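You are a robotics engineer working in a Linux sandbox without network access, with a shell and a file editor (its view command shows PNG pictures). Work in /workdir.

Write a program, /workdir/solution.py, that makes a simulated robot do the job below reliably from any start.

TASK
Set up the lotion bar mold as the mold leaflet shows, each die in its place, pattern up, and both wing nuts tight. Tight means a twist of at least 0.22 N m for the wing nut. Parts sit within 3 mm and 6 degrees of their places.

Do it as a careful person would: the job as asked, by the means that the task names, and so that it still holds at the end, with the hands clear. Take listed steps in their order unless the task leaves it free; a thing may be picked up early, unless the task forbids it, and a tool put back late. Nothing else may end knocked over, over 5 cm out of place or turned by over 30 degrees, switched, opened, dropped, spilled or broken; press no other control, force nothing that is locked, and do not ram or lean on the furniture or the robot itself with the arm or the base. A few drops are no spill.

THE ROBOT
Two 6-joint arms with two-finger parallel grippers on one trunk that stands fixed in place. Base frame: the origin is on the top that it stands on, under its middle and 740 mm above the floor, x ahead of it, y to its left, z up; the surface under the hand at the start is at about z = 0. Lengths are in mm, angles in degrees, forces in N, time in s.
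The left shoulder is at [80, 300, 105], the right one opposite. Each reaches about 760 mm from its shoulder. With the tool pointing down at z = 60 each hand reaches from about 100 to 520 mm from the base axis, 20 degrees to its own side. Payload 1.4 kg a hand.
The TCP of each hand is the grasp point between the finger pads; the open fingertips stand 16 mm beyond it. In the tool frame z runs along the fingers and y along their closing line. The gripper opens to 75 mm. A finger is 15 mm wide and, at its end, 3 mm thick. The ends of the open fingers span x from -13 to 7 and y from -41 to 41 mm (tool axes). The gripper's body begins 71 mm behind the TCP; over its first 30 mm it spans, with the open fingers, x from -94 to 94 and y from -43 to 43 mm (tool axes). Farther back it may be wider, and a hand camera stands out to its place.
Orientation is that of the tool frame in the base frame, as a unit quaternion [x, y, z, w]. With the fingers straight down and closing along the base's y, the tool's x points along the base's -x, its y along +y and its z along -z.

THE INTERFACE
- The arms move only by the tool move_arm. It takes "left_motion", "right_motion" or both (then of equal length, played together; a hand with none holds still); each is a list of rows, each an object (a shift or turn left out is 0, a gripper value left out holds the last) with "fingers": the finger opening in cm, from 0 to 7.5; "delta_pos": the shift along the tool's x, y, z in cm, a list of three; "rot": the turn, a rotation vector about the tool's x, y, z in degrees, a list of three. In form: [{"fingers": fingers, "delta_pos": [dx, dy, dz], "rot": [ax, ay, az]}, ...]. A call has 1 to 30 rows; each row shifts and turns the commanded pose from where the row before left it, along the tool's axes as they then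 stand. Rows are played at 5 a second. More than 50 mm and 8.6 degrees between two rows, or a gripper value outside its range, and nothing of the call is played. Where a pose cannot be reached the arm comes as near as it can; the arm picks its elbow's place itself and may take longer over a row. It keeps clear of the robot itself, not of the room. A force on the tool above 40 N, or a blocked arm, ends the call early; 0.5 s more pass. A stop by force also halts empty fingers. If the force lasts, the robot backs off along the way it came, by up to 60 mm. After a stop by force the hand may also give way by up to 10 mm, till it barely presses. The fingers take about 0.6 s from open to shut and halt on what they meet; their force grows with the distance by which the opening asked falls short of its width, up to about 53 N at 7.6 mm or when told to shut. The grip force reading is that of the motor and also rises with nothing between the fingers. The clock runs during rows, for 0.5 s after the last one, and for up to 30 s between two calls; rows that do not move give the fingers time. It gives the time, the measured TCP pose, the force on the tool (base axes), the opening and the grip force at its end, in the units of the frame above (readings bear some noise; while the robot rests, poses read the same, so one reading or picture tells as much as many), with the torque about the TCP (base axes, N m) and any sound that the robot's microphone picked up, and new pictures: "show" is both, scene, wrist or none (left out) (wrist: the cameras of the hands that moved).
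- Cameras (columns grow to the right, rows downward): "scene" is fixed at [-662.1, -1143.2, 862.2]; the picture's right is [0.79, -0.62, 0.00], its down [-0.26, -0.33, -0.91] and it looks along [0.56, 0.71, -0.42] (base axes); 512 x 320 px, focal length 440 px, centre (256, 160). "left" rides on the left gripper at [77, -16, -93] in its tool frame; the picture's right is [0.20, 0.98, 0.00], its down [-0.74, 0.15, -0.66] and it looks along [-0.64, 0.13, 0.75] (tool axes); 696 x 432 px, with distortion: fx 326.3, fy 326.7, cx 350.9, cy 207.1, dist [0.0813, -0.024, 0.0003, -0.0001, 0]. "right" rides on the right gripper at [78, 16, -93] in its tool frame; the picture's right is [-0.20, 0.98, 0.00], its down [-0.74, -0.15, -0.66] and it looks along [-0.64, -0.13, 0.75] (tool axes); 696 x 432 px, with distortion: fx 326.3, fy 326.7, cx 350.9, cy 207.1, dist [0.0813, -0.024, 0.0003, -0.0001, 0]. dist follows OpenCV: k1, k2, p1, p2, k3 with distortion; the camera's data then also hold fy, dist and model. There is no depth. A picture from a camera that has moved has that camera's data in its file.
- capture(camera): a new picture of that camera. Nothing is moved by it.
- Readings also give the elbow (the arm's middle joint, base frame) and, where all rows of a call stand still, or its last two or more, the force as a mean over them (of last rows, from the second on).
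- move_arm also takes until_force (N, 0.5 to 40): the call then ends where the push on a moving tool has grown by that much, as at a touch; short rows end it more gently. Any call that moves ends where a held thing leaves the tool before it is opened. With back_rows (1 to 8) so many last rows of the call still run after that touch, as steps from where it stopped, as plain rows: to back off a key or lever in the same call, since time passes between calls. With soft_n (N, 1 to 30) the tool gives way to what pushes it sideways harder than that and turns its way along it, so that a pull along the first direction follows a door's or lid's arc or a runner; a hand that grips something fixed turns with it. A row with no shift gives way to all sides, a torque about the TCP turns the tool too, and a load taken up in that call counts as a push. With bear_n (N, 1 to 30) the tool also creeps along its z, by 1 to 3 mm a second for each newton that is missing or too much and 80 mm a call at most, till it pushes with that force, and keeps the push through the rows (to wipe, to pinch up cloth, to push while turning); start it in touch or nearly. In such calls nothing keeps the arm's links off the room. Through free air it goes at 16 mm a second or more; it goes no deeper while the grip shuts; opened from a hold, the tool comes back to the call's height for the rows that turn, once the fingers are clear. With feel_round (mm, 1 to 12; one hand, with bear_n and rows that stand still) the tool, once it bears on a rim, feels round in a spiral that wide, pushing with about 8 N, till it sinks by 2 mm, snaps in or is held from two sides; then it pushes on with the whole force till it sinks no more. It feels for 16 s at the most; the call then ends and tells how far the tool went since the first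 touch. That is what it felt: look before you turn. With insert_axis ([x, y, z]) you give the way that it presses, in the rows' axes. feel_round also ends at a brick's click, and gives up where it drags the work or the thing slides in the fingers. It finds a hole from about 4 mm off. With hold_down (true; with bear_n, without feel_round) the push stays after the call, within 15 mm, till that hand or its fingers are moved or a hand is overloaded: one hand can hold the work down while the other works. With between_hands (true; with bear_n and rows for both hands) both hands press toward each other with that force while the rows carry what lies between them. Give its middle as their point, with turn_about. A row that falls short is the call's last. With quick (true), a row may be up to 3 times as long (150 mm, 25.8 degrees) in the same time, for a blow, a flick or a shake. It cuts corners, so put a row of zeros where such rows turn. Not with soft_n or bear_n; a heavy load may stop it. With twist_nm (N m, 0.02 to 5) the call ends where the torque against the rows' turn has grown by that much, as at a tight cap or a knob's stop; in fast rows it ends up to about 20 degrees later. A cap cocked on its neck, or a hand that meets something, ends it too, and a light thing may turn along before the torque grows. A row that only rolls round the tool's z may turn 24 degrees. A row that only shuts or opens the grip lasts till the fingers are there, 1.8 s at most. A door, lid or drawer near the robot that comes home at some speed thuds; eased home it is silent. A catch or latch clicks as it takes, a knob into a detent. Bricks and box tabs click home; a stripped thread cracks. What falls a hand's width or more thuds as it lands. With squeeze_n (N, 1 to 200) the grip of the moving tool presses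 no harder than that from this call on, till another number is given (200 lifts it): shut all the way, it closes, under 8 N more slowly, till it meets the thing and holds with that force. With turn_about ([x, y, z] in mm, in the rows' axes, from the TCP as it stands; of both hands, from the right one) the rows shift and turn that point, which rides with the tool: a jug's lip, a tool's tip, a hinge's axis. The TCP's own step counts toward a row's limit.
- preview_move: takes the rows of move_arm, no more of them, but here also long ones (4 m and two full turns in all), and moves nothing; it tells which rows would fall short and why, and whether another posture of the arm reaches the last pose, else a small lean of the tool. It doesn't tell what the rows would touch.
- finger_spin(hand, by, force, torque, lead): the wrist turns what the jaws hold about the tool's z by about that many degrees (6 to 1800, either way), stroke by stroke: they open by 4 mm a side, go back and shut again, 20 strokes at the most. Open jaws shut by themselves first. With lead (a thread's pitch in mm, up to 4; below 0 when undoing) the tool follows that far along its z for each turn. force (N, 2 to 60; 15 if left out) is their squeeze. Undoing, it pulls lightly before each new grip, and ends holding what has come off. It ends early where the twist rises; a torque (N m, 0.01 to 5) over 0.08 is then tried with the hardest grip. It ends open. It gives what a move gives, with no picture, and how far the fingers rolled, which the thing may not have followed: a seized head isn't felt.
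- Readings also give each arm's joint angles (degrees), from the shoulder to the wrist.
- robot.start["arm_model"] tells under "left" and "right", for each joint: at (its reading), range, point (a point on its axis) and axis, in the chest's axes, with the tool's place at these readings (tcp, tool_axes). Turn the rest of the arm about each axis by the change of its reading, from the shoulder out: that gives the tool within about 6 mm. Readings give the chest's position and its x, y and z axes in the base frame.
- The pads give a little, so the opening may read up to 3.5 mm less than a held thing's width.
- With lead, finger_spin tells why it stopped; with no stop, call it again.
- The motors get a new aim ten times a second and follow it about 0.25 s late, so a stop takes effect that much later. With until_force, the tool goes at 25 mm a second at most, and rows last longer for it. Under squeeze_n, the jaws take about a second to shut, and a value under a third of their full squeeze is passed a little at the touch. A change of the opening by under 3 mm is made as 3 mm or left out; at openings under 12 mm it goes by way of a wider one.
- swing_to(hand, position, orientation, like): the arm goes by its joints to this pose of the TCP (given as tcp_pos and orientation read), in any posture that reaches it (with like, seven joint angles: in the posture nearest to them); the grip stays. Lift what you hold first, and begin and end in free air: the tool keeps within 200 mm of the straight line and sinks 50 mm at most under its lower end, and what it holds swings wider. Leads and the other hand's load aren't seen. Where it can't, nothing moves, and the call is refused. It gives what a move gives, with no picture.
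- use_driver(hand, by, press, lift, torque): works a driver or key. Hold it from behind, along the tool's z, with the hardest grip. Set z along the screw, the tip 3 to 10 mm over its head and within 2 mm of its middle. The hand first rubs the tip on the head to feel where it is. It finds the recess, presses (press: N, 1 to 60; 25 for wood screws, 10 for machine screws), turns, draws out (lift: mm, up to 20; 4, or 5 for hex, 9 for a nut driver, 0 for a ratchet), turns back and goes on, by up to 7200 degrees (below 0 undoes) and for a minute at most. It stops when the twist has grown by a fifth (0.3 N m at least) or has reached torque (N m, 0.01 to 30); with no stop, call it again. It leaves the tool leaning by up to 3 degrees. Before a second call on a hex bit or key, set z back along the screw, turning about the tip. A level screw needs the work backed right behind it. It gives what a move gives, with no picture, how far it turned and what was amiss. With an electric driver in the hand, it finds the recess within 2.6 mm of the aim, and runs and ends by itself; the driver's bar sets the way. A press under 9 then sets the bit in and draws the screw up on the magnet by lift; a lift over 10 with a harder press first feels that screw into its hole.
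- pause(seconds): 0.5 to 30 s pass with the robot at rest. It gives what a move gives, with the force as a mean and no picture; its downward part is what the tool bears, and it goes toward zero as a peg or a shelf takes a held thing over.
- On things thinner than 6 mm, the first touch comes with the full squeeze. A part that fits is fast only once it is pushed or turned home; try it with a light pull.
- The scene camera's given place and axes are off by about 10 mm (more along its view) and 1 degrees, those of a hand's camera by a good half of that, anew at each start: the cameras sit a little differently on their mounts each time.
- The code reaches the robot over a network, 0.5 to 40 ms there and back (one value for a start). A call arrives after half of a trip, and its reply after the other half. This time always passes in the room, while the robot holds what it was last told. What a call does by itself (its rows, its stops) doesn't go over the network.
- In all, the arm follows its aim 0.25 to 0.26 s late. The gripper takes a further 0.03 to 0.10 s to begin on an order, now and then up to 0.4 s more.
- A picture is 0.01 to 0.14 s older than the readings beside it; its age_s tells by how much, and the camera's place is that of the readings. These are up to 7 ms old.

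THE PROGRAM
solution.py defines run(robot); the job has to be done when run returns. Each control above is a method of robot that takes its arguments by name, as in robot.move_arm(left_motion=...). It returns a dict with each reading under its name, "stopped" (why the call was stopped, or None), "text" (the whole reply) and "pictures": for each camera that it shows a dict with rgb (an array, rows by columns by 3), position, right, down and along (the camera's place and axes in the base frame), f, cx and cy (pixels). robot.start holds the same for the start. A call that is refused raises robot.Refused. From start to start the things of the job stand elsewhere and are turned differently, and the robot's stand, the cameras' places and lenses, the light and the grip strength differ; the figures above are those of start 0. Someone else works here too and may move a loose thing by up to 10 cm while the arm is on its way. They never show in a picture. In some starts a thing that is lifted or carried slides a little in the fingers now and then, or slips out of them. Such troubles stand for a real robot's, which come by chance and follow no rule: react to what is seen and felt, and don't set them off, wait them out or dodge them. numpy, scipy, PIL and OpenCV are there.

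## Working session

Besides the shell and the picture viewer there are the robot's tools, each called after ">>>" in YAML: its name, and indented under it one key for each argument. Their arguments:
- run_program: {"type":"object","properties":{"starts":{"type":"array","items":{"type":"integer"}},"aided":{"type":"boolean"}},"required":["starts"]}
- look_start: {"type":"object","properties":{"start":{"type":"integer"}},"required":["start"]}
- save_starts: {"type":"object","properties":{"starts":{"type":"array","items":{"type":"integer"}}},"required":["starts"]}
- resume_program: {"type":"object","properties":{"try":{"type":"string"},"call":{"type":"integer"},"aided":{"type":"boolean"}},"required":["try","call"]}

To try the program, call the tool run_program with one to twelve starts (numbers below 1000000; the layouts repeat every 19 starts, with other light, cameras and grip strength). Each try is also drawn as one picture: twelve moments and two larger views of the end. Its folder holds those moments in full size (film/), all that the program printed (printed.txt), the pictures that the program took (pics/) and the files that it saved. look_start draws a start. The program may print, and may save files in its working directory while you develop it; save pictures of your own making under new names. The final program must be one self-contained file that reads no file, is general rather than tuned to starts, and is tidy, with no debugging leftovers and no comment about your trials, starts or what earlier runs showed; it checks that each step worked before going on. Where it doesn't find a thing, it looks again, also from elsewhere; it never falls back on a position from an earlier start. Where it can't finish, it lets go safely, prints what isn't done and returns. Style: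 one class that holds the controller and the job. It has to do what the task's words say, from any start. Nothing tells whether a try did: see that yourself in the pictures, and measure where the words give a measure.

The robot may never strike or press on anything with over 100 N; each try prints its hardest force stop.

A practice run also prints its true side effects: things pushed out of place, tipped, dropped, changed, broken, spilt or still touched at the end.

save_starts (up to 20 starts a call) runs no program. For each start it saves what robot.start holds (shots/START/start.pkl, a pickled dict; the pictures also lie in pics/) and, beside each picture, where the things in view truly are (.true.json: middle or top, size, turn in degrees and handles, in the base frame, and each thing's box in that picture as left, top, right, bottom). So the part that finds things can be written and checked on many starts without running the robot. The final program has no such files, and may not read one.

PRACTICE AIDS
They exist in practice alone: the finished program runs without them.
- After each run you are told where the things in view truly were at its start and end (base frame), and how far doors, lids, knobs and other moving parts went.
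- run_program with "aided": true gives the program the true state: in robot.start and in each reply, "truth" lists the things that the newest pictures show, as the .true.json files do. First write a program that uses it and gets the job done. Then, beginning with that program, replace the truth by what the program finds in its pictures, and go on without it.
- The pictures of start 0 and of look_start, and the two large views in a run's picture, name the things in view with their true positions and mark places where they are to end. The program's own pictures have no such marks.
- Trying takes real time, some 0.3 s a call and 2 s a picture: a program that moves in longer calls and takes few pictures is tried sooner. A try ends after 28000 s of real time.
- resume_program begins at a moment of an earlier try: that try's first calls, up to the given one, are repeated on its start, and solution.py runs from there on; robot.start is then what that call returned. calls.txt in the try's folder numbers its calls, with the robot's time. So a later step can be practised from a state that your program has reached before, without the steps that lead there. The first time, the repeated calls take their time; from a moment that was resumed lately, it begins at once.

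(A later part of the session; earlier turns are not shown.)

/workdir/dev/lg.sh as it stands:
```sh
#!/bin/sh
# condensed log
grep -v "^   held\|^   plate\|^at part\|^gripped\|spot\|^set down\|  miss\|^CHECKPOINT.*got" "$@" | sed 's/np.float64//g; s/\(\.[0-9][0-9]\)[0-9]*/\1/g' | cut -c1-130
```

```bash
cd /workdir && ls runs | tail -20 && ls runs/033_start23 | head -50 && cat dev/tr.py && cat dev/dv.py && cat dev/ch.py
```

```text
024_start20
025_start20
026_start20
027_start20
028_start20
029_start20
030_start20
031_start19
032_start19
032_start21
032_start22
032_start23
033_start19
033_start21
033_start22
033_start23
033_start24
033_start25
033_start26
033_start27
calls.txt
ck_119_got0.pkl
ck_139_at1.pkl
ck_177_got1.pkl
ck_197_at2.pkl
ck_235_got2.pkl
ck_255_at3.pkl
ck_274_got3.pkl
ck_296_at4.pkl
ck_309_got4.pkl
ck_332_at5.pkl
ck_369_got5.pkl
ck_386_at6.pkl
ck_428_got6.pkl
ck_445_at7.pkl
ck_492_got7.pkl
ck_509_at8.pkl
ck_552_got8.pkl
ck_569_at9.pkl
ck_583_got9.pkl
ck_614_at10.pkl
ck_658_got10.pkl
ck_65_at0.pkl
ck_671_got10.pkl
ck_736_got10.pkl
ck_840_at11.pkl
ck_866_got11.pkl
ck_951_clamp.pkl
dev.txt
film
film.png
log.pk
pics
printed.txt
snap.pk
solution.py
# truth trace: tr.py run name n0 n1
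from rp import *
run,name,a,b=sys.argv[1],sys.argv[2],int(sys.argv[3]),int(sys.argv[4]); last=None;P=None
for d in logs(run):
    for t in d.get('truth',[]):
        if t['name']=='mold plate': P=pose(*t['centre'][:2],17,t['yaw']); pt=t['tilt']
    if a<=d['n']<=b and d['call']!='capture':
        h='right' if 'right_motion' in d['kw'] else 'left'
        ts=[(apply(inv(P),t['centre']).round(1).tolist(),wrap(t['yaw']-yaw_of(P)).round(),t['tilt'],t['foot_top_z']) for t in d.get('truth',[]) if name in t['name'] and norm(np.subtract(t['centre'],d[h+'_tcp_pos']))<float(sys.argv[5] if len(sys.argv)>5 else 130)]
        print(d['n'],h[0],d[h+'_tcp_pos'],'F',d[h+'_contact_force'],'g',d[h+'_finger_gap'],'P',P[:2,3],round(yaw_of(P)),str(ts).replace('np.float64',''),(d['stopped'] or '')[-60:] and 'STOP')
import pickle,cv2,numpy as np,glob,sys
np.set_printoptions(suppress=True,linewidth=170,precision=2)
def logs(run):
    out=[]
    with open(f'/workdir/runs/{run}/log.pk','rb') as f:
        while True:
            try: out.append(pickle.load(f))
            except EOFError: return out
def dec(d):
    d=dict(d); d['pictures']={c:{**p,'rgb':cv2.imdecode(p['rgb'],1) if p['rgb'].ndim<3 else p['rgb']} for c,p in d['pictures'].items()}; return d
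def save(f,im): cv2.imwrite(f,np.ascontiguousarray(im[:,:,::-1]))
def sheet(ims,cols,f='/workdir/g.png',sc=1,flip=True,labels=None):
    ims=[np.ascontiguousarray(i[::-1,::-1] if flip else i) for i in ims]
    if sc!=1: ims=[cv2.resize(i,None,fx=sc,fy=sc,interpolation=cv2.INTER_AREA if sc<1 else cv2.INTER_CUBIC) for i in ims]
    for i,l in zip(ims,labels or []): cv2.putText(i,str(l),(4,14),0,.45,(255,255,0),1)
    h=max(i.shape[0] for i in ims); w=max(i.shape[1] for i in ims)
    ims=[cv2.copyMakeBorder(i,0,h-i.shape[0],0,w-i.shape[1],0) for i in ims]
    while len(ims)%cols: ims.append(ims[0]*0)
    save(f,np.vstack([np.hstack(ims[i:i+cols]) for i in range(0,len(ims),cols)]))
def runs(pre): return sorted((p.split('/')[-1] for p in glob.glob(f'/workdir/runs/{pre}_*')),key=lambda s:int(s.split('start')[1]))
# ch.py run : when placed parts change in the plate's frame (truth); final verdict
from rp import *
for run in sys.argv[1:]:
    P=None; last={}; fin={}
    for d in logs(run):
        tr=d.get('truth',[]); P=None
        for t in tr:
            if t['name']=='mold plate': P=pose(*t['centre'][:2],17,t['yaw'])
        if P is None: continue
        for t in tr:
            c=apply(inv(P),t['centre'])
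            if 'wall' in t['name'] and 'tray' not in t['name'] and abs(c[0])<30 and abs(c[1])<45 and c[2]<21:
                k=np.sign(c[1]); s=(round(abs(c[1]),1),t['tilt'])
                if k not in last or abs(last[k][0]-s[0])>1.4 or abs(last[k][1]-s[1])>1.5: print(run,d['n'],'wall',k,c.round(1),'tilt',t['tilt'],t['foot_top_z']); last[k]=s
```

```bash
cd /workdir && dev/lg.sh runs/033_start24/dev.txt | grep -v "^  nut\|turned 180\|^CHECK\|footprint\|trio\|dragged" | head -120
```

```text
ORDER ('yellow', 'pink', 'green')
===== yellow die
  trim [ 0.64  0.26  1.04 -0.03  0.14 -0.02] 11.9
  tap [0 0] [ 0.28 -0.1   0.89  0.32 -0.17  0.05] 1.1 0.8
  home [ 0.21 -0.05  0.23  0.28 -0.12  0.05] [1.4, -1.9, 7.1]
  seated 0.93 1.0 [ 0.69 -0.18 -0.41 -0.21 -0.18 -0.25]
===== pink die
  trim [-0.81 -0.4   1.1  -0.41  0.1  -0.55] 13.0
  tap [0 0] [ 0.11 -0.01  0.11  0.11  0.18  0.09] 0.2 -0.1
  home [ 0.03 -0.    0.12  0.19  0.22  0.12] [1.6, -0.4, 3.6]
  seated 0.98 1.0 [ 0.12  0.19 -0.82  0.1   0.48  0.48]
===== green die
  trim [ 0.68  0.03  0.87 -0.65 -0.1   0.64] 13.4
  tap [0 0] [-0.27  0.08  0.67  0.15  0.21  0.09] 0.8 0.6
  home [-0.2   0.13  0.18  0.18  0.17  0.18] [2.4, -1.3, 8.4]
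  seated 0.96 1.0 [-0.06 -0.05 -1.19 -0.28 -0.32 -0.68]
===== wall
  trim [ 0.33  0.71  2.77 -0.17  0.6  -0.31] 9.8
  tap [0 0] [ 0.26  0.41  0.75  0.15 -0.02 -0.32] 0.8 2.3
  slid [-1.33  0.43  2.09  0.03  1.59 -0.36] [1.7, -1.1, 7.6]
  home [-1.44  0.44  1.93 -0.14  1.6  -0.36] [-0.2, -1.3, 12.1]
  home [-1.48  0.35  1.66 -0.08  1.52 -0.33] [-0.8, 0.7, 17.6]
  home [-0.66  0.34  1.06 -0.22  0.77 -0.18] [-1.4, -0.6, 20.2]
  seated 0.93 1.0 [-0.54  0.14 -1.17  0.63  0.19  0.21]
===== wall
  trim [ 0.08  0.2   0.35 -0.02  0.04 -0.11] 17.0
  tap [0 0] [ 0.32 -0.27  0.37 -0.    0.36 -0.04] 1.0 0.2
  slid [ 0.64  0.14  1.51  0.14 -1.08 -0.06] [-1.4, 2.6, 0.6]
  home [ 0.79  0.05  0.98  0.14 -0.77 -0.13] [4.9, 3.6, 12.7]
  seated 0.65 1.0 [-0.06 -0.01 -0.45  0.15 -0.05  0.1 ]
===== divider
  tap [0 0] [ 0.46  0.22  1.68 -0.31 -0.06  0.25] 1.8 0.6
  home [ 0.58 -0.72 -0.06 -0.66 -0.03  0.28] [1.7, -3.4, 11.9]
  seated 0.94 1.0 [ 0.17 -0.39 -0.37  0.27  0.33  0.61]
===== divider
  tap [0 0] [ 0.12 -0.    0.07  0.21  0.14  0.33] 0.2 1.9
  home [-0.56  0.37  1.27 -0.13  0.06  0.33] [2.2, -3.0, 12.5]
  seated 0.94 1.0 [-0.13  0.15 -1.4   0.05  0.34  0.1 ]
===== divider
  tap [0 0] [0.04 2.04 1.1  0.23 0.14 0.04] 1.2 0.9
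  home [ 0.49  1.31 -0.05  0.07  0.05  0.03] [3.5, -2.7, 11.6]
  seated 0.81 1.0 [ 0.08 -0.47 -1.48  0.46  0.3  -0.52]
===== divider
  tap [0 0] [ 0.22  0.42  0.42 -0.04 -0.13  0.17] 0.4 0.5
  home [ 0.44  0.23 -1.15 -0.09 -0.12  0.12] [3.2, -2.3, 8.2]
  seated 0.9 1.0 [-0.09 -0.1  -1.95  0.35  0.16  0.08]
===== frame
  tap [0 0] [ 0.1  -0.12  2.09  0.24  0.05  0.04] 2.3 -1.8
  tap [0 0] [-0.55  0.17 -0.84 -0.    0.06  0.  ] -0.7 -0.9
  home [-0.85  0.47 -0.33  0.59  0.05 -0.06] [4.5, -2.6, 11.0]
  seated 0.73 0.92 [-0.43  0.42 -0.18  0.62  0.2  -0.1 ]
===== wing nut
  tap [0 0] [ 0.74  0.47 -0.34 -0.81 -0.01  0.36] -0.1 -1.3
  home [ 0.01 -0.24 -0.43 -1.4   0.03  0.34] [2.3, -3.9, 12.6]
  seated 0.95 1.0 [ 0.13  0.04  0.21 -0.04  0.12 -0.  ]
  turned 130 129.6 0.07 16.8 [(16.0, -87.0), (83.0, 7.0)] [[57.0, 65.0]] [47.0]
===== wing nut
  tap [0 0] [ 0.39 -0.07  1.01 -1.34  0.23 -0.06] 1.5 1.4
  home [ 0.45  0.11 -0.28 -1.24  0.13  0.12] [3.6, -3.0, 13.5]
  seated 0.98 1.0 [-0.03 -0.2   0.36  0.03 -0.03 -0.01]
  turned 90 89.4 0.05 16.8 [(83.0, -132.0), (76.0, 13.0)] [[57.0, 65.0]] [47.0]
HALT 903 left stopped in row 10 (left hand): the torque grew by the amount asked; the commanded pose is now the measured one []
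  turned -130 -129.8 -0.07 15.8 [(76.0, 5.0), (76.0, 13.0)] [[57.0, 65.0]] [47.0]
TIGHTEN 10
HALT 931 left stopped in row 16 (left hand): the torque grew by the amount asked; the commanded pose is now the measured one []
  turned 1.5 0.3 0.23 15.8 [(76.0, 5.0), (75.0, 87.0)] [[57.0, 65.0]] [47.0]
  turned 1.5 0.4 0.34 15.8 [(76.0, 5.0), (75.0, 87.0)] [[57.0, 65.0]] [47.0]
  turned 1.5 0.8 0.44 15.8 [(76.0, 5.0), (75.0, 86.0)] [[57.0, 65.0]] [47.0]
  turned 1.5 1.3 0.61 15.8 [(76.0, 5.0), (75.0, 85.0)] [[57.0, 65.0]] [47.0]
  turned 1.5 1.4 0.55 15.8 [(76.0, 5.0), (75.0, 83.0)] [[57.0, 65.0]] [47.0]
  turned 1.5 1.2 0.61 15.8 [(76.0, 5.0), (75.0, 82.0)] [[57.0, 65.0]] [47.0]
  turned 1.5 1.3 0.59 15.8 [(76.0, 5.0), (75.0, 81.0)] [[57.0, 65.0]] [47.0]
  turned 1.5 1.4 0.59 15.8 [(76.0, 5.0), (75.0, 79.0)] [[57.0, 65.0]] [47.0]
  turned 1.5 1.4 0.63 15.8 [(76.0, 5.0), (75.0, 78.0)] [[57.0, 65.0]] [47.0]
  turned 1.5 1.2 0.67 15.8 [(76.0, 5.0), (75.0, 77.0)] [[57.0, 65.0]] [47.0]
  turned 1.5 1.4 0.82 15.8 [(76.0, 5.0), (75.0, 75.0)] [[57.0, 65.0]] [47.0]
  turned 1.5 1.8 0.6 15.8 [(76.0, 4.0), (75.0, 74.0)] [[57.0, 65.0]] [46.0]
  turned 1.5 0.8 0.64 15.8 [(76.0, 4.0), (75.0, 73.0)] [[57.0, 65.0]] [46.0]
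TIGHTEN 11
HALT 954 left stopped in row 10 (left hand): the torque grew by the amount asked; the commanded pose is now the measured one []
  turned 140 112.8 0.07 15.8 [(75.0, -89.0), (75.0, 73.0)] [[57.0, 65.0]] [46.0]
  turned 1.5 0.3 0.25 15.8 [(75.0, -89.0), (75.0, 73.0)] [[57.0, 65.0]] [46.0]
  turned 1.5 0.3 0.38 15.8 [(76.0, -90.0), (75.0, 73.0)] [[57.0, 65.0]] [46.0]
  turned 1.5 0.7 0.52 15.8 [(75.0, -90.0), (75.0, 73.0)] [[57.0, 65.0]] [46.0]
  turned 1.5 1.5 0.58 15.8 [(76.0, -92.0), (76.0, 73.0)] [[57.0, 65.0]] [46.0]
  turned 1.5 1.2 0.67 15.8 [(76.0, -93.0), (76.0, 73.0)] [[57.0, 65.0]] [46.0]
  turned 1.5 1.2 0.64 15.8 [(76.0, -94.0), (76.0, 73.0)] [[57.0, 65.0]] [46.0]
  turned 1.5 1.6 0.65 15.8 [(76.0, -96.0), (76.0, 73.0)] [[57.0, 65.0]] [46.0]
  turned 1.5 1.5 0.7 15.8 [(76.0, -97.0), (76.0, 73.0)] [[57.0, 65.0]] [46.0]
  turned 1.5 1.3 0.72 15.8 [(76.0, -98.0), (76.0, 73.0)] [[57.0, 66.0]] [46.0]
  turned 1.5 1.4 0.64 16.2 [(76.0, -100.0), (76.0, 73.0)] [[57.0, 66.0]] [46.0]
  turned 1.5 1.2 0.73 16.2 [(76.0, -101.0), (76.0, 73.0)] [[57.0, 66.0]] [46.0]
  turned 1.5 1.3 0.89 16.2 [(76.0, -102.0), (76.0, 73.0)] [[57.0, 66.0]] [46.0]
TIGHTEN 10
HALT 972 left None [('left hand out of reach, approached as far as the arm can', 'row 4 (row 4: joint 6 at its end (1 is at the sh
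HALT 973 left None [('left hand out of reach, approached as far as the arm can', 'row 1 (row 1: joint 6 at its end (1 is at the sh
HALT 974 left None [('left hand out of reach, approached as far as the arm can', 'row 1 (row 1: joint 6 at its end (1 is at the sh
HALT 975 left None [('left hand out of reach, approached as far as the arm can', 'row 1 (row 1: joint 6 at its end (1 is at the sh
HALT 976 left None [('left hand out of reach, approached as far as the arm can', 'row 1 (row 1: joint 6 at its end (1 is at the sh
HALT 983 left stopped in row 9 (left hand): the torque grew by the amount asked; the commanded pose is now the measured one []
  turned 70 19.2 -0.01 15.8 [(75.0, -102.0), (75.0, 73.0)] [[57.0, 65.0]] [46.0]
  turned 1.5 0.3 0.2 15.8 [(75.0, -102.0), (75.0, 73.0)] [[57.0, 65.0]] [46.0]
  turned 1.5 0.5 0.41 15.8 [(75.0, -102.0), (75.0, 73.0)] [[57.0, 65.0]] [46.0]
  turned 1.5 0.7 0.62 15.8 [(75.0, -102.0), (75.0, 72.0)] [[57.0, 65.0]] [46.0]
  turned 1.5 0.9 0.66 15.8 [(75.0, -103.0), (75.0, 72.0)] [[57.0, 65.0]] [46.0]
  turned 1.5 1.1 0.75 15.8 [(76.0, -103.0), (76.0, 71.0)] [[57.0, 65.0]] [46.0]
  turned 1.5 1.1 0.8 15.8 [(75.0, -103.0), (75.0, 70.0)] [[57.0, 65.0]] [45.0]
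  turned 1.5 1.5 0.72 15.8 [(75.0, -103.0), (75.0, 70.0)] [[57.0, 65.0]] [45.0]
  turned 1.5 1.1 0.8 15.8 [(75.0, -103.0), (75.0, 69.0)] [[57.0, 65.0]] [45.0]
  turned 1.5 1.6 0.78 15.8 [(75.0, -103.0), (75.0, 67.0)] [[57.0, 65.0]] [45.0]
  turned 1.5 1.0 0.88 15.8 [(75.0, -103.0), (75.0, 66.0)] [[57.0, 65.0]] [45.0]
```

View /workdir/runs/033_start24/film.png

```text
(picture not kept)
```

```bash
cd /workdir && for r in runs/033_start*; do echo -n "$r: "; awk '/^=====/{printf "%s%s ", (n?n:""), ""; printf "| %s ", substr($2,1,3); n=0} /^  tap/{n++} /TROUBLE/{printf "T"} END{print n}' $r/dev.txt; done; grep -h TROUBLE runs/033_start*/dev.txt | cut -c1-100
```

```text
runs/033_start19:  | yel 1 | pin 1 | gre 1 | wal 1 | wal 1 | div TT20 | div 1 | div 1 | div TTTTTT0
runs/033_start21:  | yel 3 | pin 1 | gre T3 | wal 1 | wal 1 | div TT20 | div 1 | div 1 | div 1 | fra 6 | win 1 | win 1
runs/033_start22:  | yel 1 | pin TTTTTT90
runs/033_start23:  | yel 1 | pin 1 | gre 1 | wal 1 | wal 1 | div 1 | div 1 | div 1 | div 1 | fra 6 | win TT1 | win 2
runs/033_start24:  | yel 1 | pin 1 | gre 1 | wal 1 | wal 1 | div 1 | div 1 | div 1 | div 1 | fra 2 | win 1 | win 1
runs/033_start25:  | yel 1 | pin 1 | gre 2 | wal T2 | wal 1 | div 1 | div 1 | div 1 | div 1 | fra 7 | win 1 | win 1
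runs/033_start26:  | yel 4 | pin 1 | gre 1 | wal T2 | wal 1 | div 1 | div 5 | div 1 | div 1 | fra 9 | win 2 | win 1
runs/033_start27:  | yel 1 | pin 2 | gre TTTTTT0
TROUBLE 461 the divider does not go into its place
TROUBLE 479 the divider sticks on its way in
TROUBLE 741 no divider is to be found
TROUBLE 803 no divider is to be found
TROUBLE 865 no divider is to be found
TROUBLE 927 no divider is to be found
TROUBLE 989 no divider is to be found
TROUBLE 1051 no divider is to be found
TROUBLE 326 the green die sticks on its way in
TROUBLE 536 the divider does not go into its place
TROUBLE 554 the divider sticks on its way in
TROUBLE 166 the pink die has slipped out of the right hand
TROUBLE 270 the pink die does not go into its place
TROUBLE 376 the pink die does not go into its place
TROUBLE 443 the pink die does not go into its place
TROUBLE 539 the pink die does not go into its place
TROUBLE 606 the pink die does not go into its place
TROUBLE 669 the wing nut cannot be brought over its place
TROUBLE 683 the wing nut cannot be brought over its place
TROUBLE 364 the wall sticks on its way in
TROUBLE 311 the wall sticks on its way in
TROUBLE 269 the green die cannot be brought over its place
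TROUBLE 287 the green die cannot be brought over its place
TROUBLE 341 the green die cannot be brought over its place
TROUBLE 359 the green die cannot be brought over its place
TROUBLE 406 the green die cannot be brought over its place
TROUBLE 424 the green die cannot be brought over its place
```

```bash
cd /workdir && for s in 21 22 25; do echo == $s; dev/lg.sh runs/033_start$s/dev.txt | sed -n '/===== divider/,/===== frame/p' | grep -v "^CHECK\|footprint" | head -40; done
```

```text
== 21
===== divider
  tap [0 0] [ 0.34 -0.34  3.03  1.03  0.08 -0.51] 3.4 0.6
  tap [0 0] [-0.04  0.21  4.43  0.41  0.23 -0.33] 4.6 0.8
  tap [0.6 0. ] [ 0.53 -1.63  5.98  0.06 -0.08 -0.09] 6.0 -0.2
  tap [-0.51  0.47] [ 0.47 -1.26  7.57  0.08 -0.08 -0.25] 7.6 1.2
  tap [ 0.07 -0.78] [ 0.83  2.93 11.94  0.19 -0.1  -0.27] 12.0 11.0
  tap [0.54 0.7 ] [ 0.27 -1.92 10.3  -0.52 -0.01 -0.19] 10.5 6.4
  tap [-0.96 -0.17] [-0.22  1.27 11.79  0.32  0.27 -0.08] 11.9 8.1
  tap [ 0.9  -0.57] [-0.06 -1.26 10.73  0.1  -0.08  0.21] 10.8 6.6
  tap [-0.3   1.12] [-0.4   1.47 11.94  0.13 -0.03  0.1 ] 12.0 7.4
  tap [-0.58 -1.11] [-0.83  1.53 11.9   0.31  0.11  0.07] 12.0 8.6
  tap [1.26 0.46] [ 0.25 -1.6  10.57  0.38 -0.09  0.02] 10.7 3.8
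  tap [-1.33  0.55] [ 0.61  1.77 12.2  -0.07  0.13 -0.03] 12.2 7.2
  tap [ 0.65 -1.39] [ 0.31 -0.87 10.75 -0.15  0.1  -0.03] 10.8 5.8
  tap [0.49 1.55] [ 0.04 -2.15 10.84  0.06  0.04  0.01] 10.9 2.2
  tap [-1.49 -0.86] [ 0.85  2.84 12.15  0.28  0.08 -0.05] 12.3 6.9
  tap [ 1.77 -0.39] [-2.22 -0.53 12.15  0.19 -0.24 -0.06] 12.2 6.6
  tap [-1.1   1.56] [ 0.51 -1.76 10.85 -0.24 -0.09  0.07] 10.9 3.5
  tap [-0.26 -1.98] [ 1.02  1.11 12.52 -0.08 -0.13  0.05] 12.6 2.6
TROUBLE 536 the divider does not go into its place
  tap [0 0] [ 0.71  0.34  0.33 -0.18 -0.1  -0.08] 0.4 -0.7
  home [ 0.61 -2.31  7.51 -1.24 -0.31 -0.11] [4.3, -1.2, 13.0]
  home [ 0.54 -2.32  7.44 -1.47 -0.29 -0.1 ] [3.5, -1.7, 19.6]
  home [ 0.5  -2.37  7.29 -1.51 -0.31 -0.09] [1.9, 0.9, 20.3]
TROUBLE 554 the divider sticks on its way in
  tap [0 0] [ 0.2  -0.93  0.56 -0.96 -0.33 -0.04] 0.9 0.8
  home [-0.08 -1.24  1.9  -1.3  -0.15 -0.13] [2.0, -1.4, 1.6]
  home [-0.17 -1.62  0.57 -1.37 -0.17 -0.13] [-0.7, 0.1, 0.7]
  seated 0.98 1.0 [ 0.47  0.02 -0.77 -0.01  0.77  0.21]
===== divider
  tap [0 0] [ 1.15  0.59 -0.17 -0.01 -0.22  0.47] -0.2 0.8
  home [ 0.62 -0.35  1.48 -0.29 -0.16  0.57] [1.5, -0.1, 1.1]
  seated 1.0 1.0 [ 0.33  0.51 -1.55 -0.5   0.12  0.37]
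===== divider
  tap [0 0] [ 0.06  0.76 -0.01  0.48 -0.03 -0.13] 0.2 -0.3
  home [-0.75 -0.37  1.98  0.31  0.02 -0.19] [-1.2, 0.8, 1.1]
  home [-0.64 -0.29 -0.17  0.27 -0.04 -0.17] [2.8, -2.0, 6.4]
  seated 0.79 1.0 [ 0.45 -0.31  0.37  0.11  0.21 -1.03]
===== divider
  tap [0 0] [-0.23  1.25  1.47  0.03  0.17  0.11] 1.5 -0.1
== 22
== 25
===== divider
  tap [0 0] [ 0.82 -0.42  1.27 -0.37 -0.08 -0.17] 1.4 -1.3
  home [ 0.68 -0.4  -0.28 -0.59  0.07 -0.19] [1.1, 0.4, 12.8]
  seated 0.98 1.0 [ 0.2  -0.39 -1.09  0.24 -0.52  0.44]
===== divider
  tap [0 0] [-0.08  0.66  0.73  0.16  0.04  0.11] 0.8 1.1
  home [-0.26 -0.08 -0.03 -0.35  0.01  0.28] [2.5, -1.6, 13.2]
  seated 0.96 1.0 [-0.02  0.14 -1.39  0.1   0.57  0.35]
===== divider
  tap [0 0] [ 0.32  0.68  1.67  0.02 -0.11 -0.01] 1.7 1.6
  home [ 1.22 -0.01 -0.86 -0.55 -0.25  0.  ] [4.0, -1.9, 16.3]
  seated 0.9 1.0 [ 0.09 -0.23 -0.87  0.34  0.43 -0.49]
===== divider
  tap [0 0] [ 0.58  0.54  2.8   0.03 -0.29  0.09] 2.8 7.7
  home [ 1.02 -0.39 -1.41 -0.55  0.09  0.22] [3.9, -1.5, 14.0]
  seated 0.92 1.0 [ 0.08  0.02 -0.87  0.19  0.43 -0.05]
===== frame
```

```bash
cd /workdir && for s in 21 23 25 26; do echo == $s; dev/lg.sh runs/033_start$s/dev.txt | sed -n '/===== frame/,/===== wing/p' | grep -v "^CHECK\|footprint\|=====" | head -14; done; for s in 25 26; do echo == $s; dev/lg.sh runs/033_start$s/dev.txt | sed -n '/===== wall/,/===== div/p' | grep -v "^CHECK\|footprint" | head -24; done
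```

```text
== 21
  tap [0 0] [-0.71  0.31 -0.96  0.24  0.04 -0.03] -0.8 -1.3
  tap [0 0] [-0.79 -0.69  4.68 -0.26  0.05  0.04] 4.9 9.2
  tap [0 0] [-0.76 -0.1   4.7  -0.44  0.06 -0.02] 5.1 8.6
  tap [0.6 0. ] [-0.73  0.59  3.7  -0.38  0.46  0.18] 4.9 3.0
  tap [-0.51  0.47] [ 0.92  0.65  4.57  0.04 -0.03  0.21] 4.6 8.8
  tap [ 0.07 -0.78] [ 0.69 -0.12  1.41  0.24 -0.39 -0.01] 2.4 -1.2
  home [ 0.41  0.11  0.86  0.13 -0.27 -0.02] [4.4, -0.4, 4.3]
  seated 0.76 0.91 [0.74 0.19 0.02 1.05 0.1  0.01]
== 23
  tap [0 0] [-0.22 -0.2   0.01  0.36  0.05 -0.28] 0.3 -0.4
  tap [0 0] [-0.56 -0.6   4.51 -0.23  0.2   0.15] 5.1 10.6
  tap [0 0] [-0.68 -0.23  4.45  0.21  0.16  0.21] 4.9 9.7
  tap [0.6 0. ] [-0.65  0.62  4.56 -0.2   0.12  0.2 ] 4.9 10.5
  tap [-0.51  0.47] [ 1.22 -0.73  3.15 -0.1  -0.59 -0.03] 4.5 6.7
  tap [ 0.07 -0.78] [ 0.02 -0.27  1.19  0.03 -0.17 -0.09] 1.6 -1.5
  home [-0.18 -0.52 -0.42 -0.03  0.17 -0.01] [6.0, -1.5, 13.7]
  seated 0.8 0.87 [ 0.44  0.7  -0.35  0.14 -0.09  0.08]
== 25
  tap [0 0] [ 0.47  0.37  0.56  0.11 -0.21  0.07] 1.1 -1.4
  tap [0 0] [-1.34  0.45  2.5  -0.13  0.82  0.1 ] 4.4 7.3
  tap [0 0] [ 0.53 -0.07  4.43 -0.05 -0.2  -0.04] 4.9 11.7
  tap [0.6 0. ] [ 0.53  0.03  4.42 -0.04 -0.16  0.  ] 4.8 12.9
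  tap [-0.51  0.47] [ 0.61  0.3   4.47 -0.1  -0.14  0.02] 4.8 12.7
  tap [ 0.07 -0.78] [ 0.22  0.48  4.45 -0.08 -0.13  0.06] 4.8 13.7
  tap [0.54 0.7 ] [ 0.19 -0.22 -1.55  0.07 -0.04  0.07] -1.4 -0.8
  home [ 0.06  0.16 -0.6   0.56 -0.1   0.04] [3.5, -2.0, 17.6]
  seated 0.78 0.87 [ 0.38  0.28 -0.35  0.49  0.04 -0.02]
== 26
  tap [0 0] [-2.23 -0.77  4.71  0.    0.15  0.07] 5.0 9.3
  tap [0 0] [-0.4  -0.59  0.93  0.05  0.22  0.14] 1.4 -1.6
  tap [0 0] [ 1.42 -0.8   2.37  0.23 -0.87  0.21] 4.4 3.0
  tap [0 0] [-0.35  0.73  4.65  0.23  0.28  0.16] 5.4 9.2
  tap [0.6 0. ] [-0.53  0.36  4.62  0.15  0.22 -0.21] 5.2 10.2
  tap [-0.51  0.47] [-0.33  0.21  4.55  0.06  0.28 -0.16] 5.2 9.2
  tap [ 0.07 -0.78] [-0.32 -0.08  4.58  0.14  0.26 -0.14] 5.2 11.0
  tap [0.54 0.7 ] [ 1.34 -0.82  2.57 -0.3  -0.87  0.15] 4.6 2.9
  tap [-0.96 -0.17] [-0.15  0.12  1.1  -0.3   0.01  0.06] 1.3 -1.1
  home [-0.48 -0.38 -0.21 -1.09  0.15  0.11] [3.6, -1.3, 18.0]
  seated 0.79 0.87 [ 0.58  0.41  0.17  0.98 -0.09  0.09]
== 25
===== wall
  trim [ 1.25  1.25  2.86 -0.37 -1.12 -0.65] 3.4
  tap [0 0] [ 0.99  0.57  3.38 -0.06  0.28 -0.57] 2.9 3.1
  slid [-0.9   0.9   5.04 -0.27  1.33 -0.92] [-0.5, -3.2, 6.3]
  home [-1.1   0.91  3.86 -0.4   1.03 -1.01] [-3.6, -1.7, 25.4]
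  home [-1.54  0.81  5.14 -0.29  1.69 -1.09] [-3.8, -3.2, 25.2]
  home [-1.89  0.57  3.89  0.04  1.53 -1.22] [-4.6, -4.0, 34.5]
TROUBLE 364 the wall sticks on its way in
  trim [ 1.55 -0.89  0.93 -0.06 -1.05  0.94] 15.8
  tap [0 0] [ 0.81 -0.49  0.1  -0.1  -0.45  0.08] 0.8 0.6
  slid [ 0.42 -0.88  1.73 -0.47  0.63  0.26] [1.0, -2.9, 4.7]
  home [ 0.03 -0.99  0.11 -0.49 -0.04  0.19] [-1.4, -5.1, 17.8]
  seated 0.89 0.89 [-0.42  0.14 -1.08  0.67  0.13 -0.24]
===== wall
  trim [ 0.6   0.7   1.56  0.06  0.07 -0.35] 13.2
  tap [0 0] [ 0.03  0.38 -0.2  -0.08  0.23  0.16] 0.2 0.6
  slid [ 0.05 -0.01  1.11  0.15 -0.73 -0.07] [-0.3, -0.9, 2.3]
  home [ 0.36 -0.08  0.26 -0.16 -0.4  -0.01] [2.0, 2.7, 20.7]
  seated 0.62 0.92 [ 0.14 -0.09 -0.45  0.24 -0.11  0.1 ]
===== divider
== 26
===== wall
  trim [ 0.95  0.12  0.58 -0.08 -0.54  0.07] 9.4
  tap [0 0] [-2.06  0.49  5.34 -0.74  3.08 -0.61] 0.4 0.4
  slid [-1.71  0.79  7.07 -0.42  4.4  -0.27] [2.5, 0.9, 6.9]
  home [-1.84  1.33  4.67 -0.77  2.83 -0.61] [2.7, 4.9, 25.4]
  home [-1.59  1.58  4.44 -0.97  2.51 -0.68] [1.1, 6.9, 30.0]
HALT 310 left stopped in row 1 (left hand): the force on the tool passed its limit at 44 N (the readings are from after the stop);
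  home [-1.62  1.19  4.56 -0.02  2.68 -0.4 ] [-0.6, 2.0, 15.1]
TROUBLE 311 the wall sticks on its way in
  trim [ 0.52 -0.86 -1.61 -0.36 -0.76  0.4 ] 26.0
  tap [0 0] [ 1.56  0.21 -2.38  0.23  0.17 -0.  ] -2.6 0.5
  slid [-1.46  0.1  -0.56 -0.09  1.28 -0.12] [-0.1, -1.4, 5.6]
  home [-1.08  0.14 -1.21  0.08  0.8  -0.17] [1.4, 3.1, 21.1]
  seated 0.88 0.74 [-0.55  0.48 -0.88 -0.04  0.48 -0.12]
===== wall
  trim [ 1.39  0.48  0.35  0.43 -0.94  0.03] 15.3
  tap [0 0] [-2.09 -0.22 -0.16  0.05  0.57 -0.04] 0.8 1.4
  slid [-0.19 -0.57  0.8   0.25 -0.31 -0.29] [-0.7, 0.3, -0.2]
  home [-0.24 -0.54 -0.13  0.45  0.2  -0.41] [-1.2, -1.6, 21.7]
  seated 0.93 0.78 [-0.8  -0.5  -3.93  0.96  0.1  -0.17]
===== divider
```

```bash
cd /workdir && cat dev/h2.py; cat dev/d1.py; cp -r src src_bak6
```

```text
from rp import *
import rp,time; rp.say=lambda *a:None
rng=np.random.default_rng(1); R={}
for run in runs('033')[:7:2]:
    cnt=0
    for s in snaps(run):
        n,h,d=s
        if not d['held'][h]: cnt=0; continue
        cnt+=1
        if cnt!=3 or h!=LEFT: continue
        job,h,v=replay(run,s)
        for _ in range(3): job.refit_held(h,v)
        m,g=job.held[h]
        for k in range(3):
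            sl=[rng.normal()*.7,0,rng.uniform(2,7),0,rng.uniform(-6,6),0]
            job.held[h]=m,inv(exp_pose(sl))@g; job.refit_held(h,v); job.refit_held(h,v)
            e=log_pose(inv(g)@job.held[h][1]); e=np.r_[g[:3,:3]@e[:3],g[:3,:3]@e[3:]]
            R.setdefault(m.kind,[]).append(e[[0,2,4]])
for k,r in R.items(): r=abs(np.array(r)); print(k,len(r),'median',np.median(r,0),'p90',np.percentile(r,90,axis=0),'max',r.max(0))
from rp import *
import rp; rp.say=lambda *a:None
# collect rectified top faces of dies in spotting views
out=[]
for run in runs('033')+runs('032'):
    for s in snaps(run):
        n,h,d=s
        if d['plate'] is None or d['held'][h] or len(d['placed'])>2 or n<64: continue
        if d['reply'][h+'_tcp_pos'][2]>100: continue
        job,h,v=replay(run,s); c=v.camera@inv(job.mount[h])
        for col,m in DIES.items():
            if any(p is m for p,_ in job.placed): continue
            for T in job.spot(h,v,m,(c[:2,3]-60,c[:2,3]+60)):
                t=[t for t in job.robot.truth if t['name']=={'yellow':'honeycomb die','pink':'flower die','green':'leaf die'}[col]]
                if not t: continue
                g=np.dstack([*np.meshgrid(np.arange(-24,24.1,.4),np.arange(-17,17.1,.4)),np.full((86,121),14)])
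                p=project(v,apply(inv(v.camera)@T,g)); out.append((run,n,col,t[0]['tilt'],sample(v.light,p),sample(v.clear,p),T,v if t[0]['tilt']>90 or len(out)%2==0 else None))
pickle.dump([o[:7] for o in out],open('dies.pk','wb')); print(len(out),sum(o[3]>90 for o in out))
sel=[o for o in out if o[3]>90][:7]+out[::5][:14]
sheet([(255*np.clip(o[4]/np.percentile(o[4],98),0,1)**.45).astype(np.uint8) for o in sel],7,sc=1.5,flip=False)
```

```bash
cd /workdir && grep -H "slipped\|left the\|leaves" runs/*/dev.txt | cut -c1-220 | head -20; cd dev; python3 tr.py 033_start22 flower 158 168 400 | cut -c1-200; ls ../runs | wc -l
```

```text
runs/032_start21/dev.txt:HALT 233 left stopped in row 3 (left hand): the held thing left the tool; the commanded pose is now the measured one []
runs/032_start21/dev.txt:TROUBLE 233 the yellow die has slipped out of the left hand
runs/033_start22/dev.txt:HALT 166 right stopped in row 3 (right hand): the held thing left the tool; the commanded pose is now the measured one []
runs/033_start22/dev.txt:TROUBLE 166 the pink die has slipped out of the right hand
158 r [223.9, -328.2, 25.1] F [-0.5, 0.3, 2.2] g 55.8 P [315. 156.] 57 [([-456.3, -184.2, -5.0], (-146.0), 0, [5.0, 19.0])] 
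159 r [223.3, -326.9, 23.7] F [0.2, -1.8, 1.0] g 55.8 P [315. 156.] 57 [([-456.3, -184.2, -5.0], (-146.0), 0, [5.0, 19.0])] 
160 r [223.6, -326.4, 23.9] F [1.7, -1.0, 0.7] g 55.8 P [315. 156.] 57 [([-456.3, -184.2, -5.0], (-146.0), 0, [5.0, 19.0])] 
161 r [223.4, -327.4, 24.0] F [1.7, -0.6, 2.8] g 55.8 P [315. 156.] 57 [([-456.3, -184.2, -5.0], (-146.0), 0, [5.0, 19.0])] 
162 r [225.5, -326.7, 25.1] F [-2.0, 0.5, -0.5] g 55.8 P [315. 156.] 57 [([-456.3, -184.2, -5.0], (-146.0), 0, [5.0, 19.0])] 
163 r [225.7, -326.5, 25.2] F [0.0, 0.6, 0.6] g 34.0 P [315. 156.] 57 [([-454.6, -186.7, -5.0], (-146.0), 0, [5.0, 20.0])] 
164 r [224.7, -328.8, 45.8] F [-1.1, 1.3, -1.5] g 34.0 P [315. 156.] 57 [([-456.9, -187.0, 16.0], (-145.0), 1, [26.0, 40.0])] 
166 r [224.5, -328.9, 119.7] F [2.3, 0.3, 1.4] g 0.6 P [315. 156.] 57 [([-419.1, -226.8, 3.0], (-122.0), 163, [6.0, 35.0])] STOP
167 l [297.2, 171.1, 148.0] F [-2.7, 2.5, -1.7] g 74.8 P [315. 156.] 57 [] 
61
```

```bash
cd /workdir/dev; python3 tr.py 032_start21 honeycomb 229 240 400 | cut -c1-200; grep -n "held" ../runs/033_start21/dev.txt | sed 's/np.float64//g' | awk '{print}' | cut -c1-110 | head -50
```

```text
229 l [195.5, -16.1, 40.7] F [1.0, 0.0, -1.4] g 33.8 P [350. 126.] 54 [([-207.2, 38.6, 8.0], (-151.0), 0, [18.0, 32.0])] 
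231 l [196.3, -14.9, 120.9] F [-1.8, 2.7, -2.1] g 33.8 P [350. 126.] 54 [([-206.4, 39.1, 89.0], (-151.0), 0, [99.0, 113.0])] 
232 l [315.0, 81.1, 117.4] F [2.2, -2.4, 0.6] g 33.8 P [350. 126.] 54 [([-61.0, -1.1, 87.0], (-180.0), 0, [97.0, 112.0])] 
233 l [315.3, 80.9, 62.4] F [0.5, 0.4, 1.4] g 0.0 P [350. 126.] 54 [([-71.2, -10.9, 10.0], (-169.0), 22, [13.0, 42.0])] STOP
234 l [317.2, 81.9, 117.7] F [-1.7, 0.8, -2.4] g 0.0 P [350. 126.] 54 [([-65.4, -15.4, 9.0], (-180.0), 22, [13.0, 39.0])] 
235 l [333.6, 135.1, 150.6] F [-0.4, 0.6, -0.9] g 0.0 P [350. 126.] 54 [([-65.4, -15.4, 9.0], (-180.0), 22, [13.0, 39.0])] 
237 l [290.2, 342.4, 150.4] F [-1.7, -1.6, -1.7] g 0.0 P [350. 126.] 54 [([-65.4, -15.4, 9.0], (-180.0), 22, [13.0, 39.0])] 
238 r [195.8, -280.3, 164.8] F [0.6, -0.7, 0.5] g 75.0 P [350. 126.] 54 [([-65.4, -15.4, 9.0], (-180.0), 22, [13.0, 39.0])] 
240 r [282.9, -287.0, 165.5] F [-1.5, -0.2, -1.8] g 75.0 P [350. 126.] 54 [([-65.4, -15.4, 9.0], (-180.0), 22, [13.0, 39.0])] 
44:   held sought
45:   held 1.0 1.0 [ 2.12 -0.07  5.31  0.05 -0.95 -0.14] 34.3
46:   held 0.99 1.0 [-0.15 -0.05  0.48 -0.03 -0.5   0.04] 33.8
53:   held 0.99 1.0 [-0.9   0.16  0.53  0.18 -0.07 -0.36] 33.8
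55:   held 0.88 0.92 [ 0.02 -0.01 -0.05 -0.04 -0.68 -0.03] 33.8
58:   held 0.93 0.92 [ 0.15 -0.02 -0.14 -0.04  0.37  0.07] 33.8
61:   held 0.97 0.98 [-0.09  0.02  0.1  -0.01 -0.08 -0.06] 33.8
64:   held 0.9 0.9 [ 0.08  0.01 -0.12 -0.02 -0.01 -0.04] 33.8
66:   held 0.96 0.98 [-0.06 -0.01  0.08 -0.08  0.03  0.07] 33.8
69:   held 0.93 0.94 [-0.03 -0.01  0.03 -0.08  0.04  0.03] 33.8
72:   held 0.78 0.82 [ 0.19  0.02 -0.21  0.02  0.25 -0.11] 33.8
75:   held 0.8 0.9 [-0.21  0.11  0.33  0.05 -0.27  0.06] 33.8
86:   held 0.91 1.0 [ 0.4  -0.24 -0.53 -0.18  0.14  0.26] 33.8
87:   held 1.0 1.0 [ 0.04 -0.01  0.02 -0.05 -0.1   0.15] 33.8
94:   held 1.0 1.0 [-0.82 -0.03  3.54  0.07 -1.56 -0.09] 33.8
96:   held 0.99 1.0 [-0.09  0.09  0.47  0.07 -0.98 -0.06] 33.8
99:   held 0.87 0.8 [ 0.19 -0.13 -0.21 -0.12  0.21  0.18] 33.8
102:   held 0.93 0.92 [ 0.01 -0.06 -0.08 -0.1   0.05 -0.11] 33.8
105:   held 0.79 0.78 [ 0.07 -0.05 -0.06 -0.06  0.1   0.1 ] 33.8
107:   held 0.96 1.0 [-0.14 -0.06  0.06 -0.1  -0.02 -0.23] 33.8
110:   held 0.97 1.0 [-0.02  0.05  0.02 -0.07 -0.05 -0.13] 33.8
121:   held 0.99 1.0 [ 1.7  -0.29 -0.41 -0.15 -0.78  0.16] 33.8
122:   held 0.91 1.0 [ 0.08  0.04  0.03 -0.01  0.36  0.1 ] 33.8
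129:   held 0.99 0.98 [-1.91  0.24  1.57  0.2   0.17 -0.2 ] 33.8
131:   held 0.92 0.96 [ 0.57 -0.32  2.18 -0.19 -0.87 -0.08] 33.8
134:   held 0.92 0.98 [-0.32  0.17  0.61  0.02  0.11  0.09] 33.8
137:   held sought
138:   held 0.72 0.78 [ 0.26 -0.08 -0.35 -0.09  0.37  0.05] 33.8
141:   held sought
142:   held 0.74 0.9 [-2.15 -0.2   3.82 -0.04 -2.68 -0.18] 33.8
144:   held sought
145:   held 0.66 0.82 [ 0.31 -0.07 -0.52 -0.03  0.17  0.11] 33.8
148:   held sought
149:   held 0.63 0.78 [ 0.69  0.19 -1.38  0.03  0.97  0.09] 33.8
152:   held sought
153:   held 0.67 0.78 [ 0.38  0.48 -0.71  0.16  0.49  0.41] 33.8
156:   held sought
157:   held 0.67 0.74 [ 0.19 -0.08 -0.35  0.11  0.18  0.01] 33.8
163:   held 0.89 0.94 [ 0.09 -0.33 -0.25 -0.15  0.06 -0.36] 33.8
166:   held 0.81 0.9 [-0.01  0.08  0.   -0.03  0.3   0.01] 33.8
169:   held sought
170:   held 0.72 0.78 [ 0.36 -0.04 -0.58 -0.02  0.27 -0.15] 33.8
173:   held 0.8 0.86 [-0.07  0.05  0.07 -0.01  0.   -0.02] 33.8
175:   held sought
176:   held 0.57 0.68 [-0.08  0.21  0.2   0.04 -0.24  0.33] 33.8
179:   held sought
180:   held 0.63 0.78 [-0.37  0.27  0.56  0.07 -0.38  0.21] 33.8
183:   held sought
184:   held 0.64 0.8 [-0.04 -0.01  0.13 -0.02 -0.15  0.05] 33.8
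196:   held 1.0 1.0 [ 0.59  0.03  1.62 -0.35 -0.58  0.22] 10.1
```

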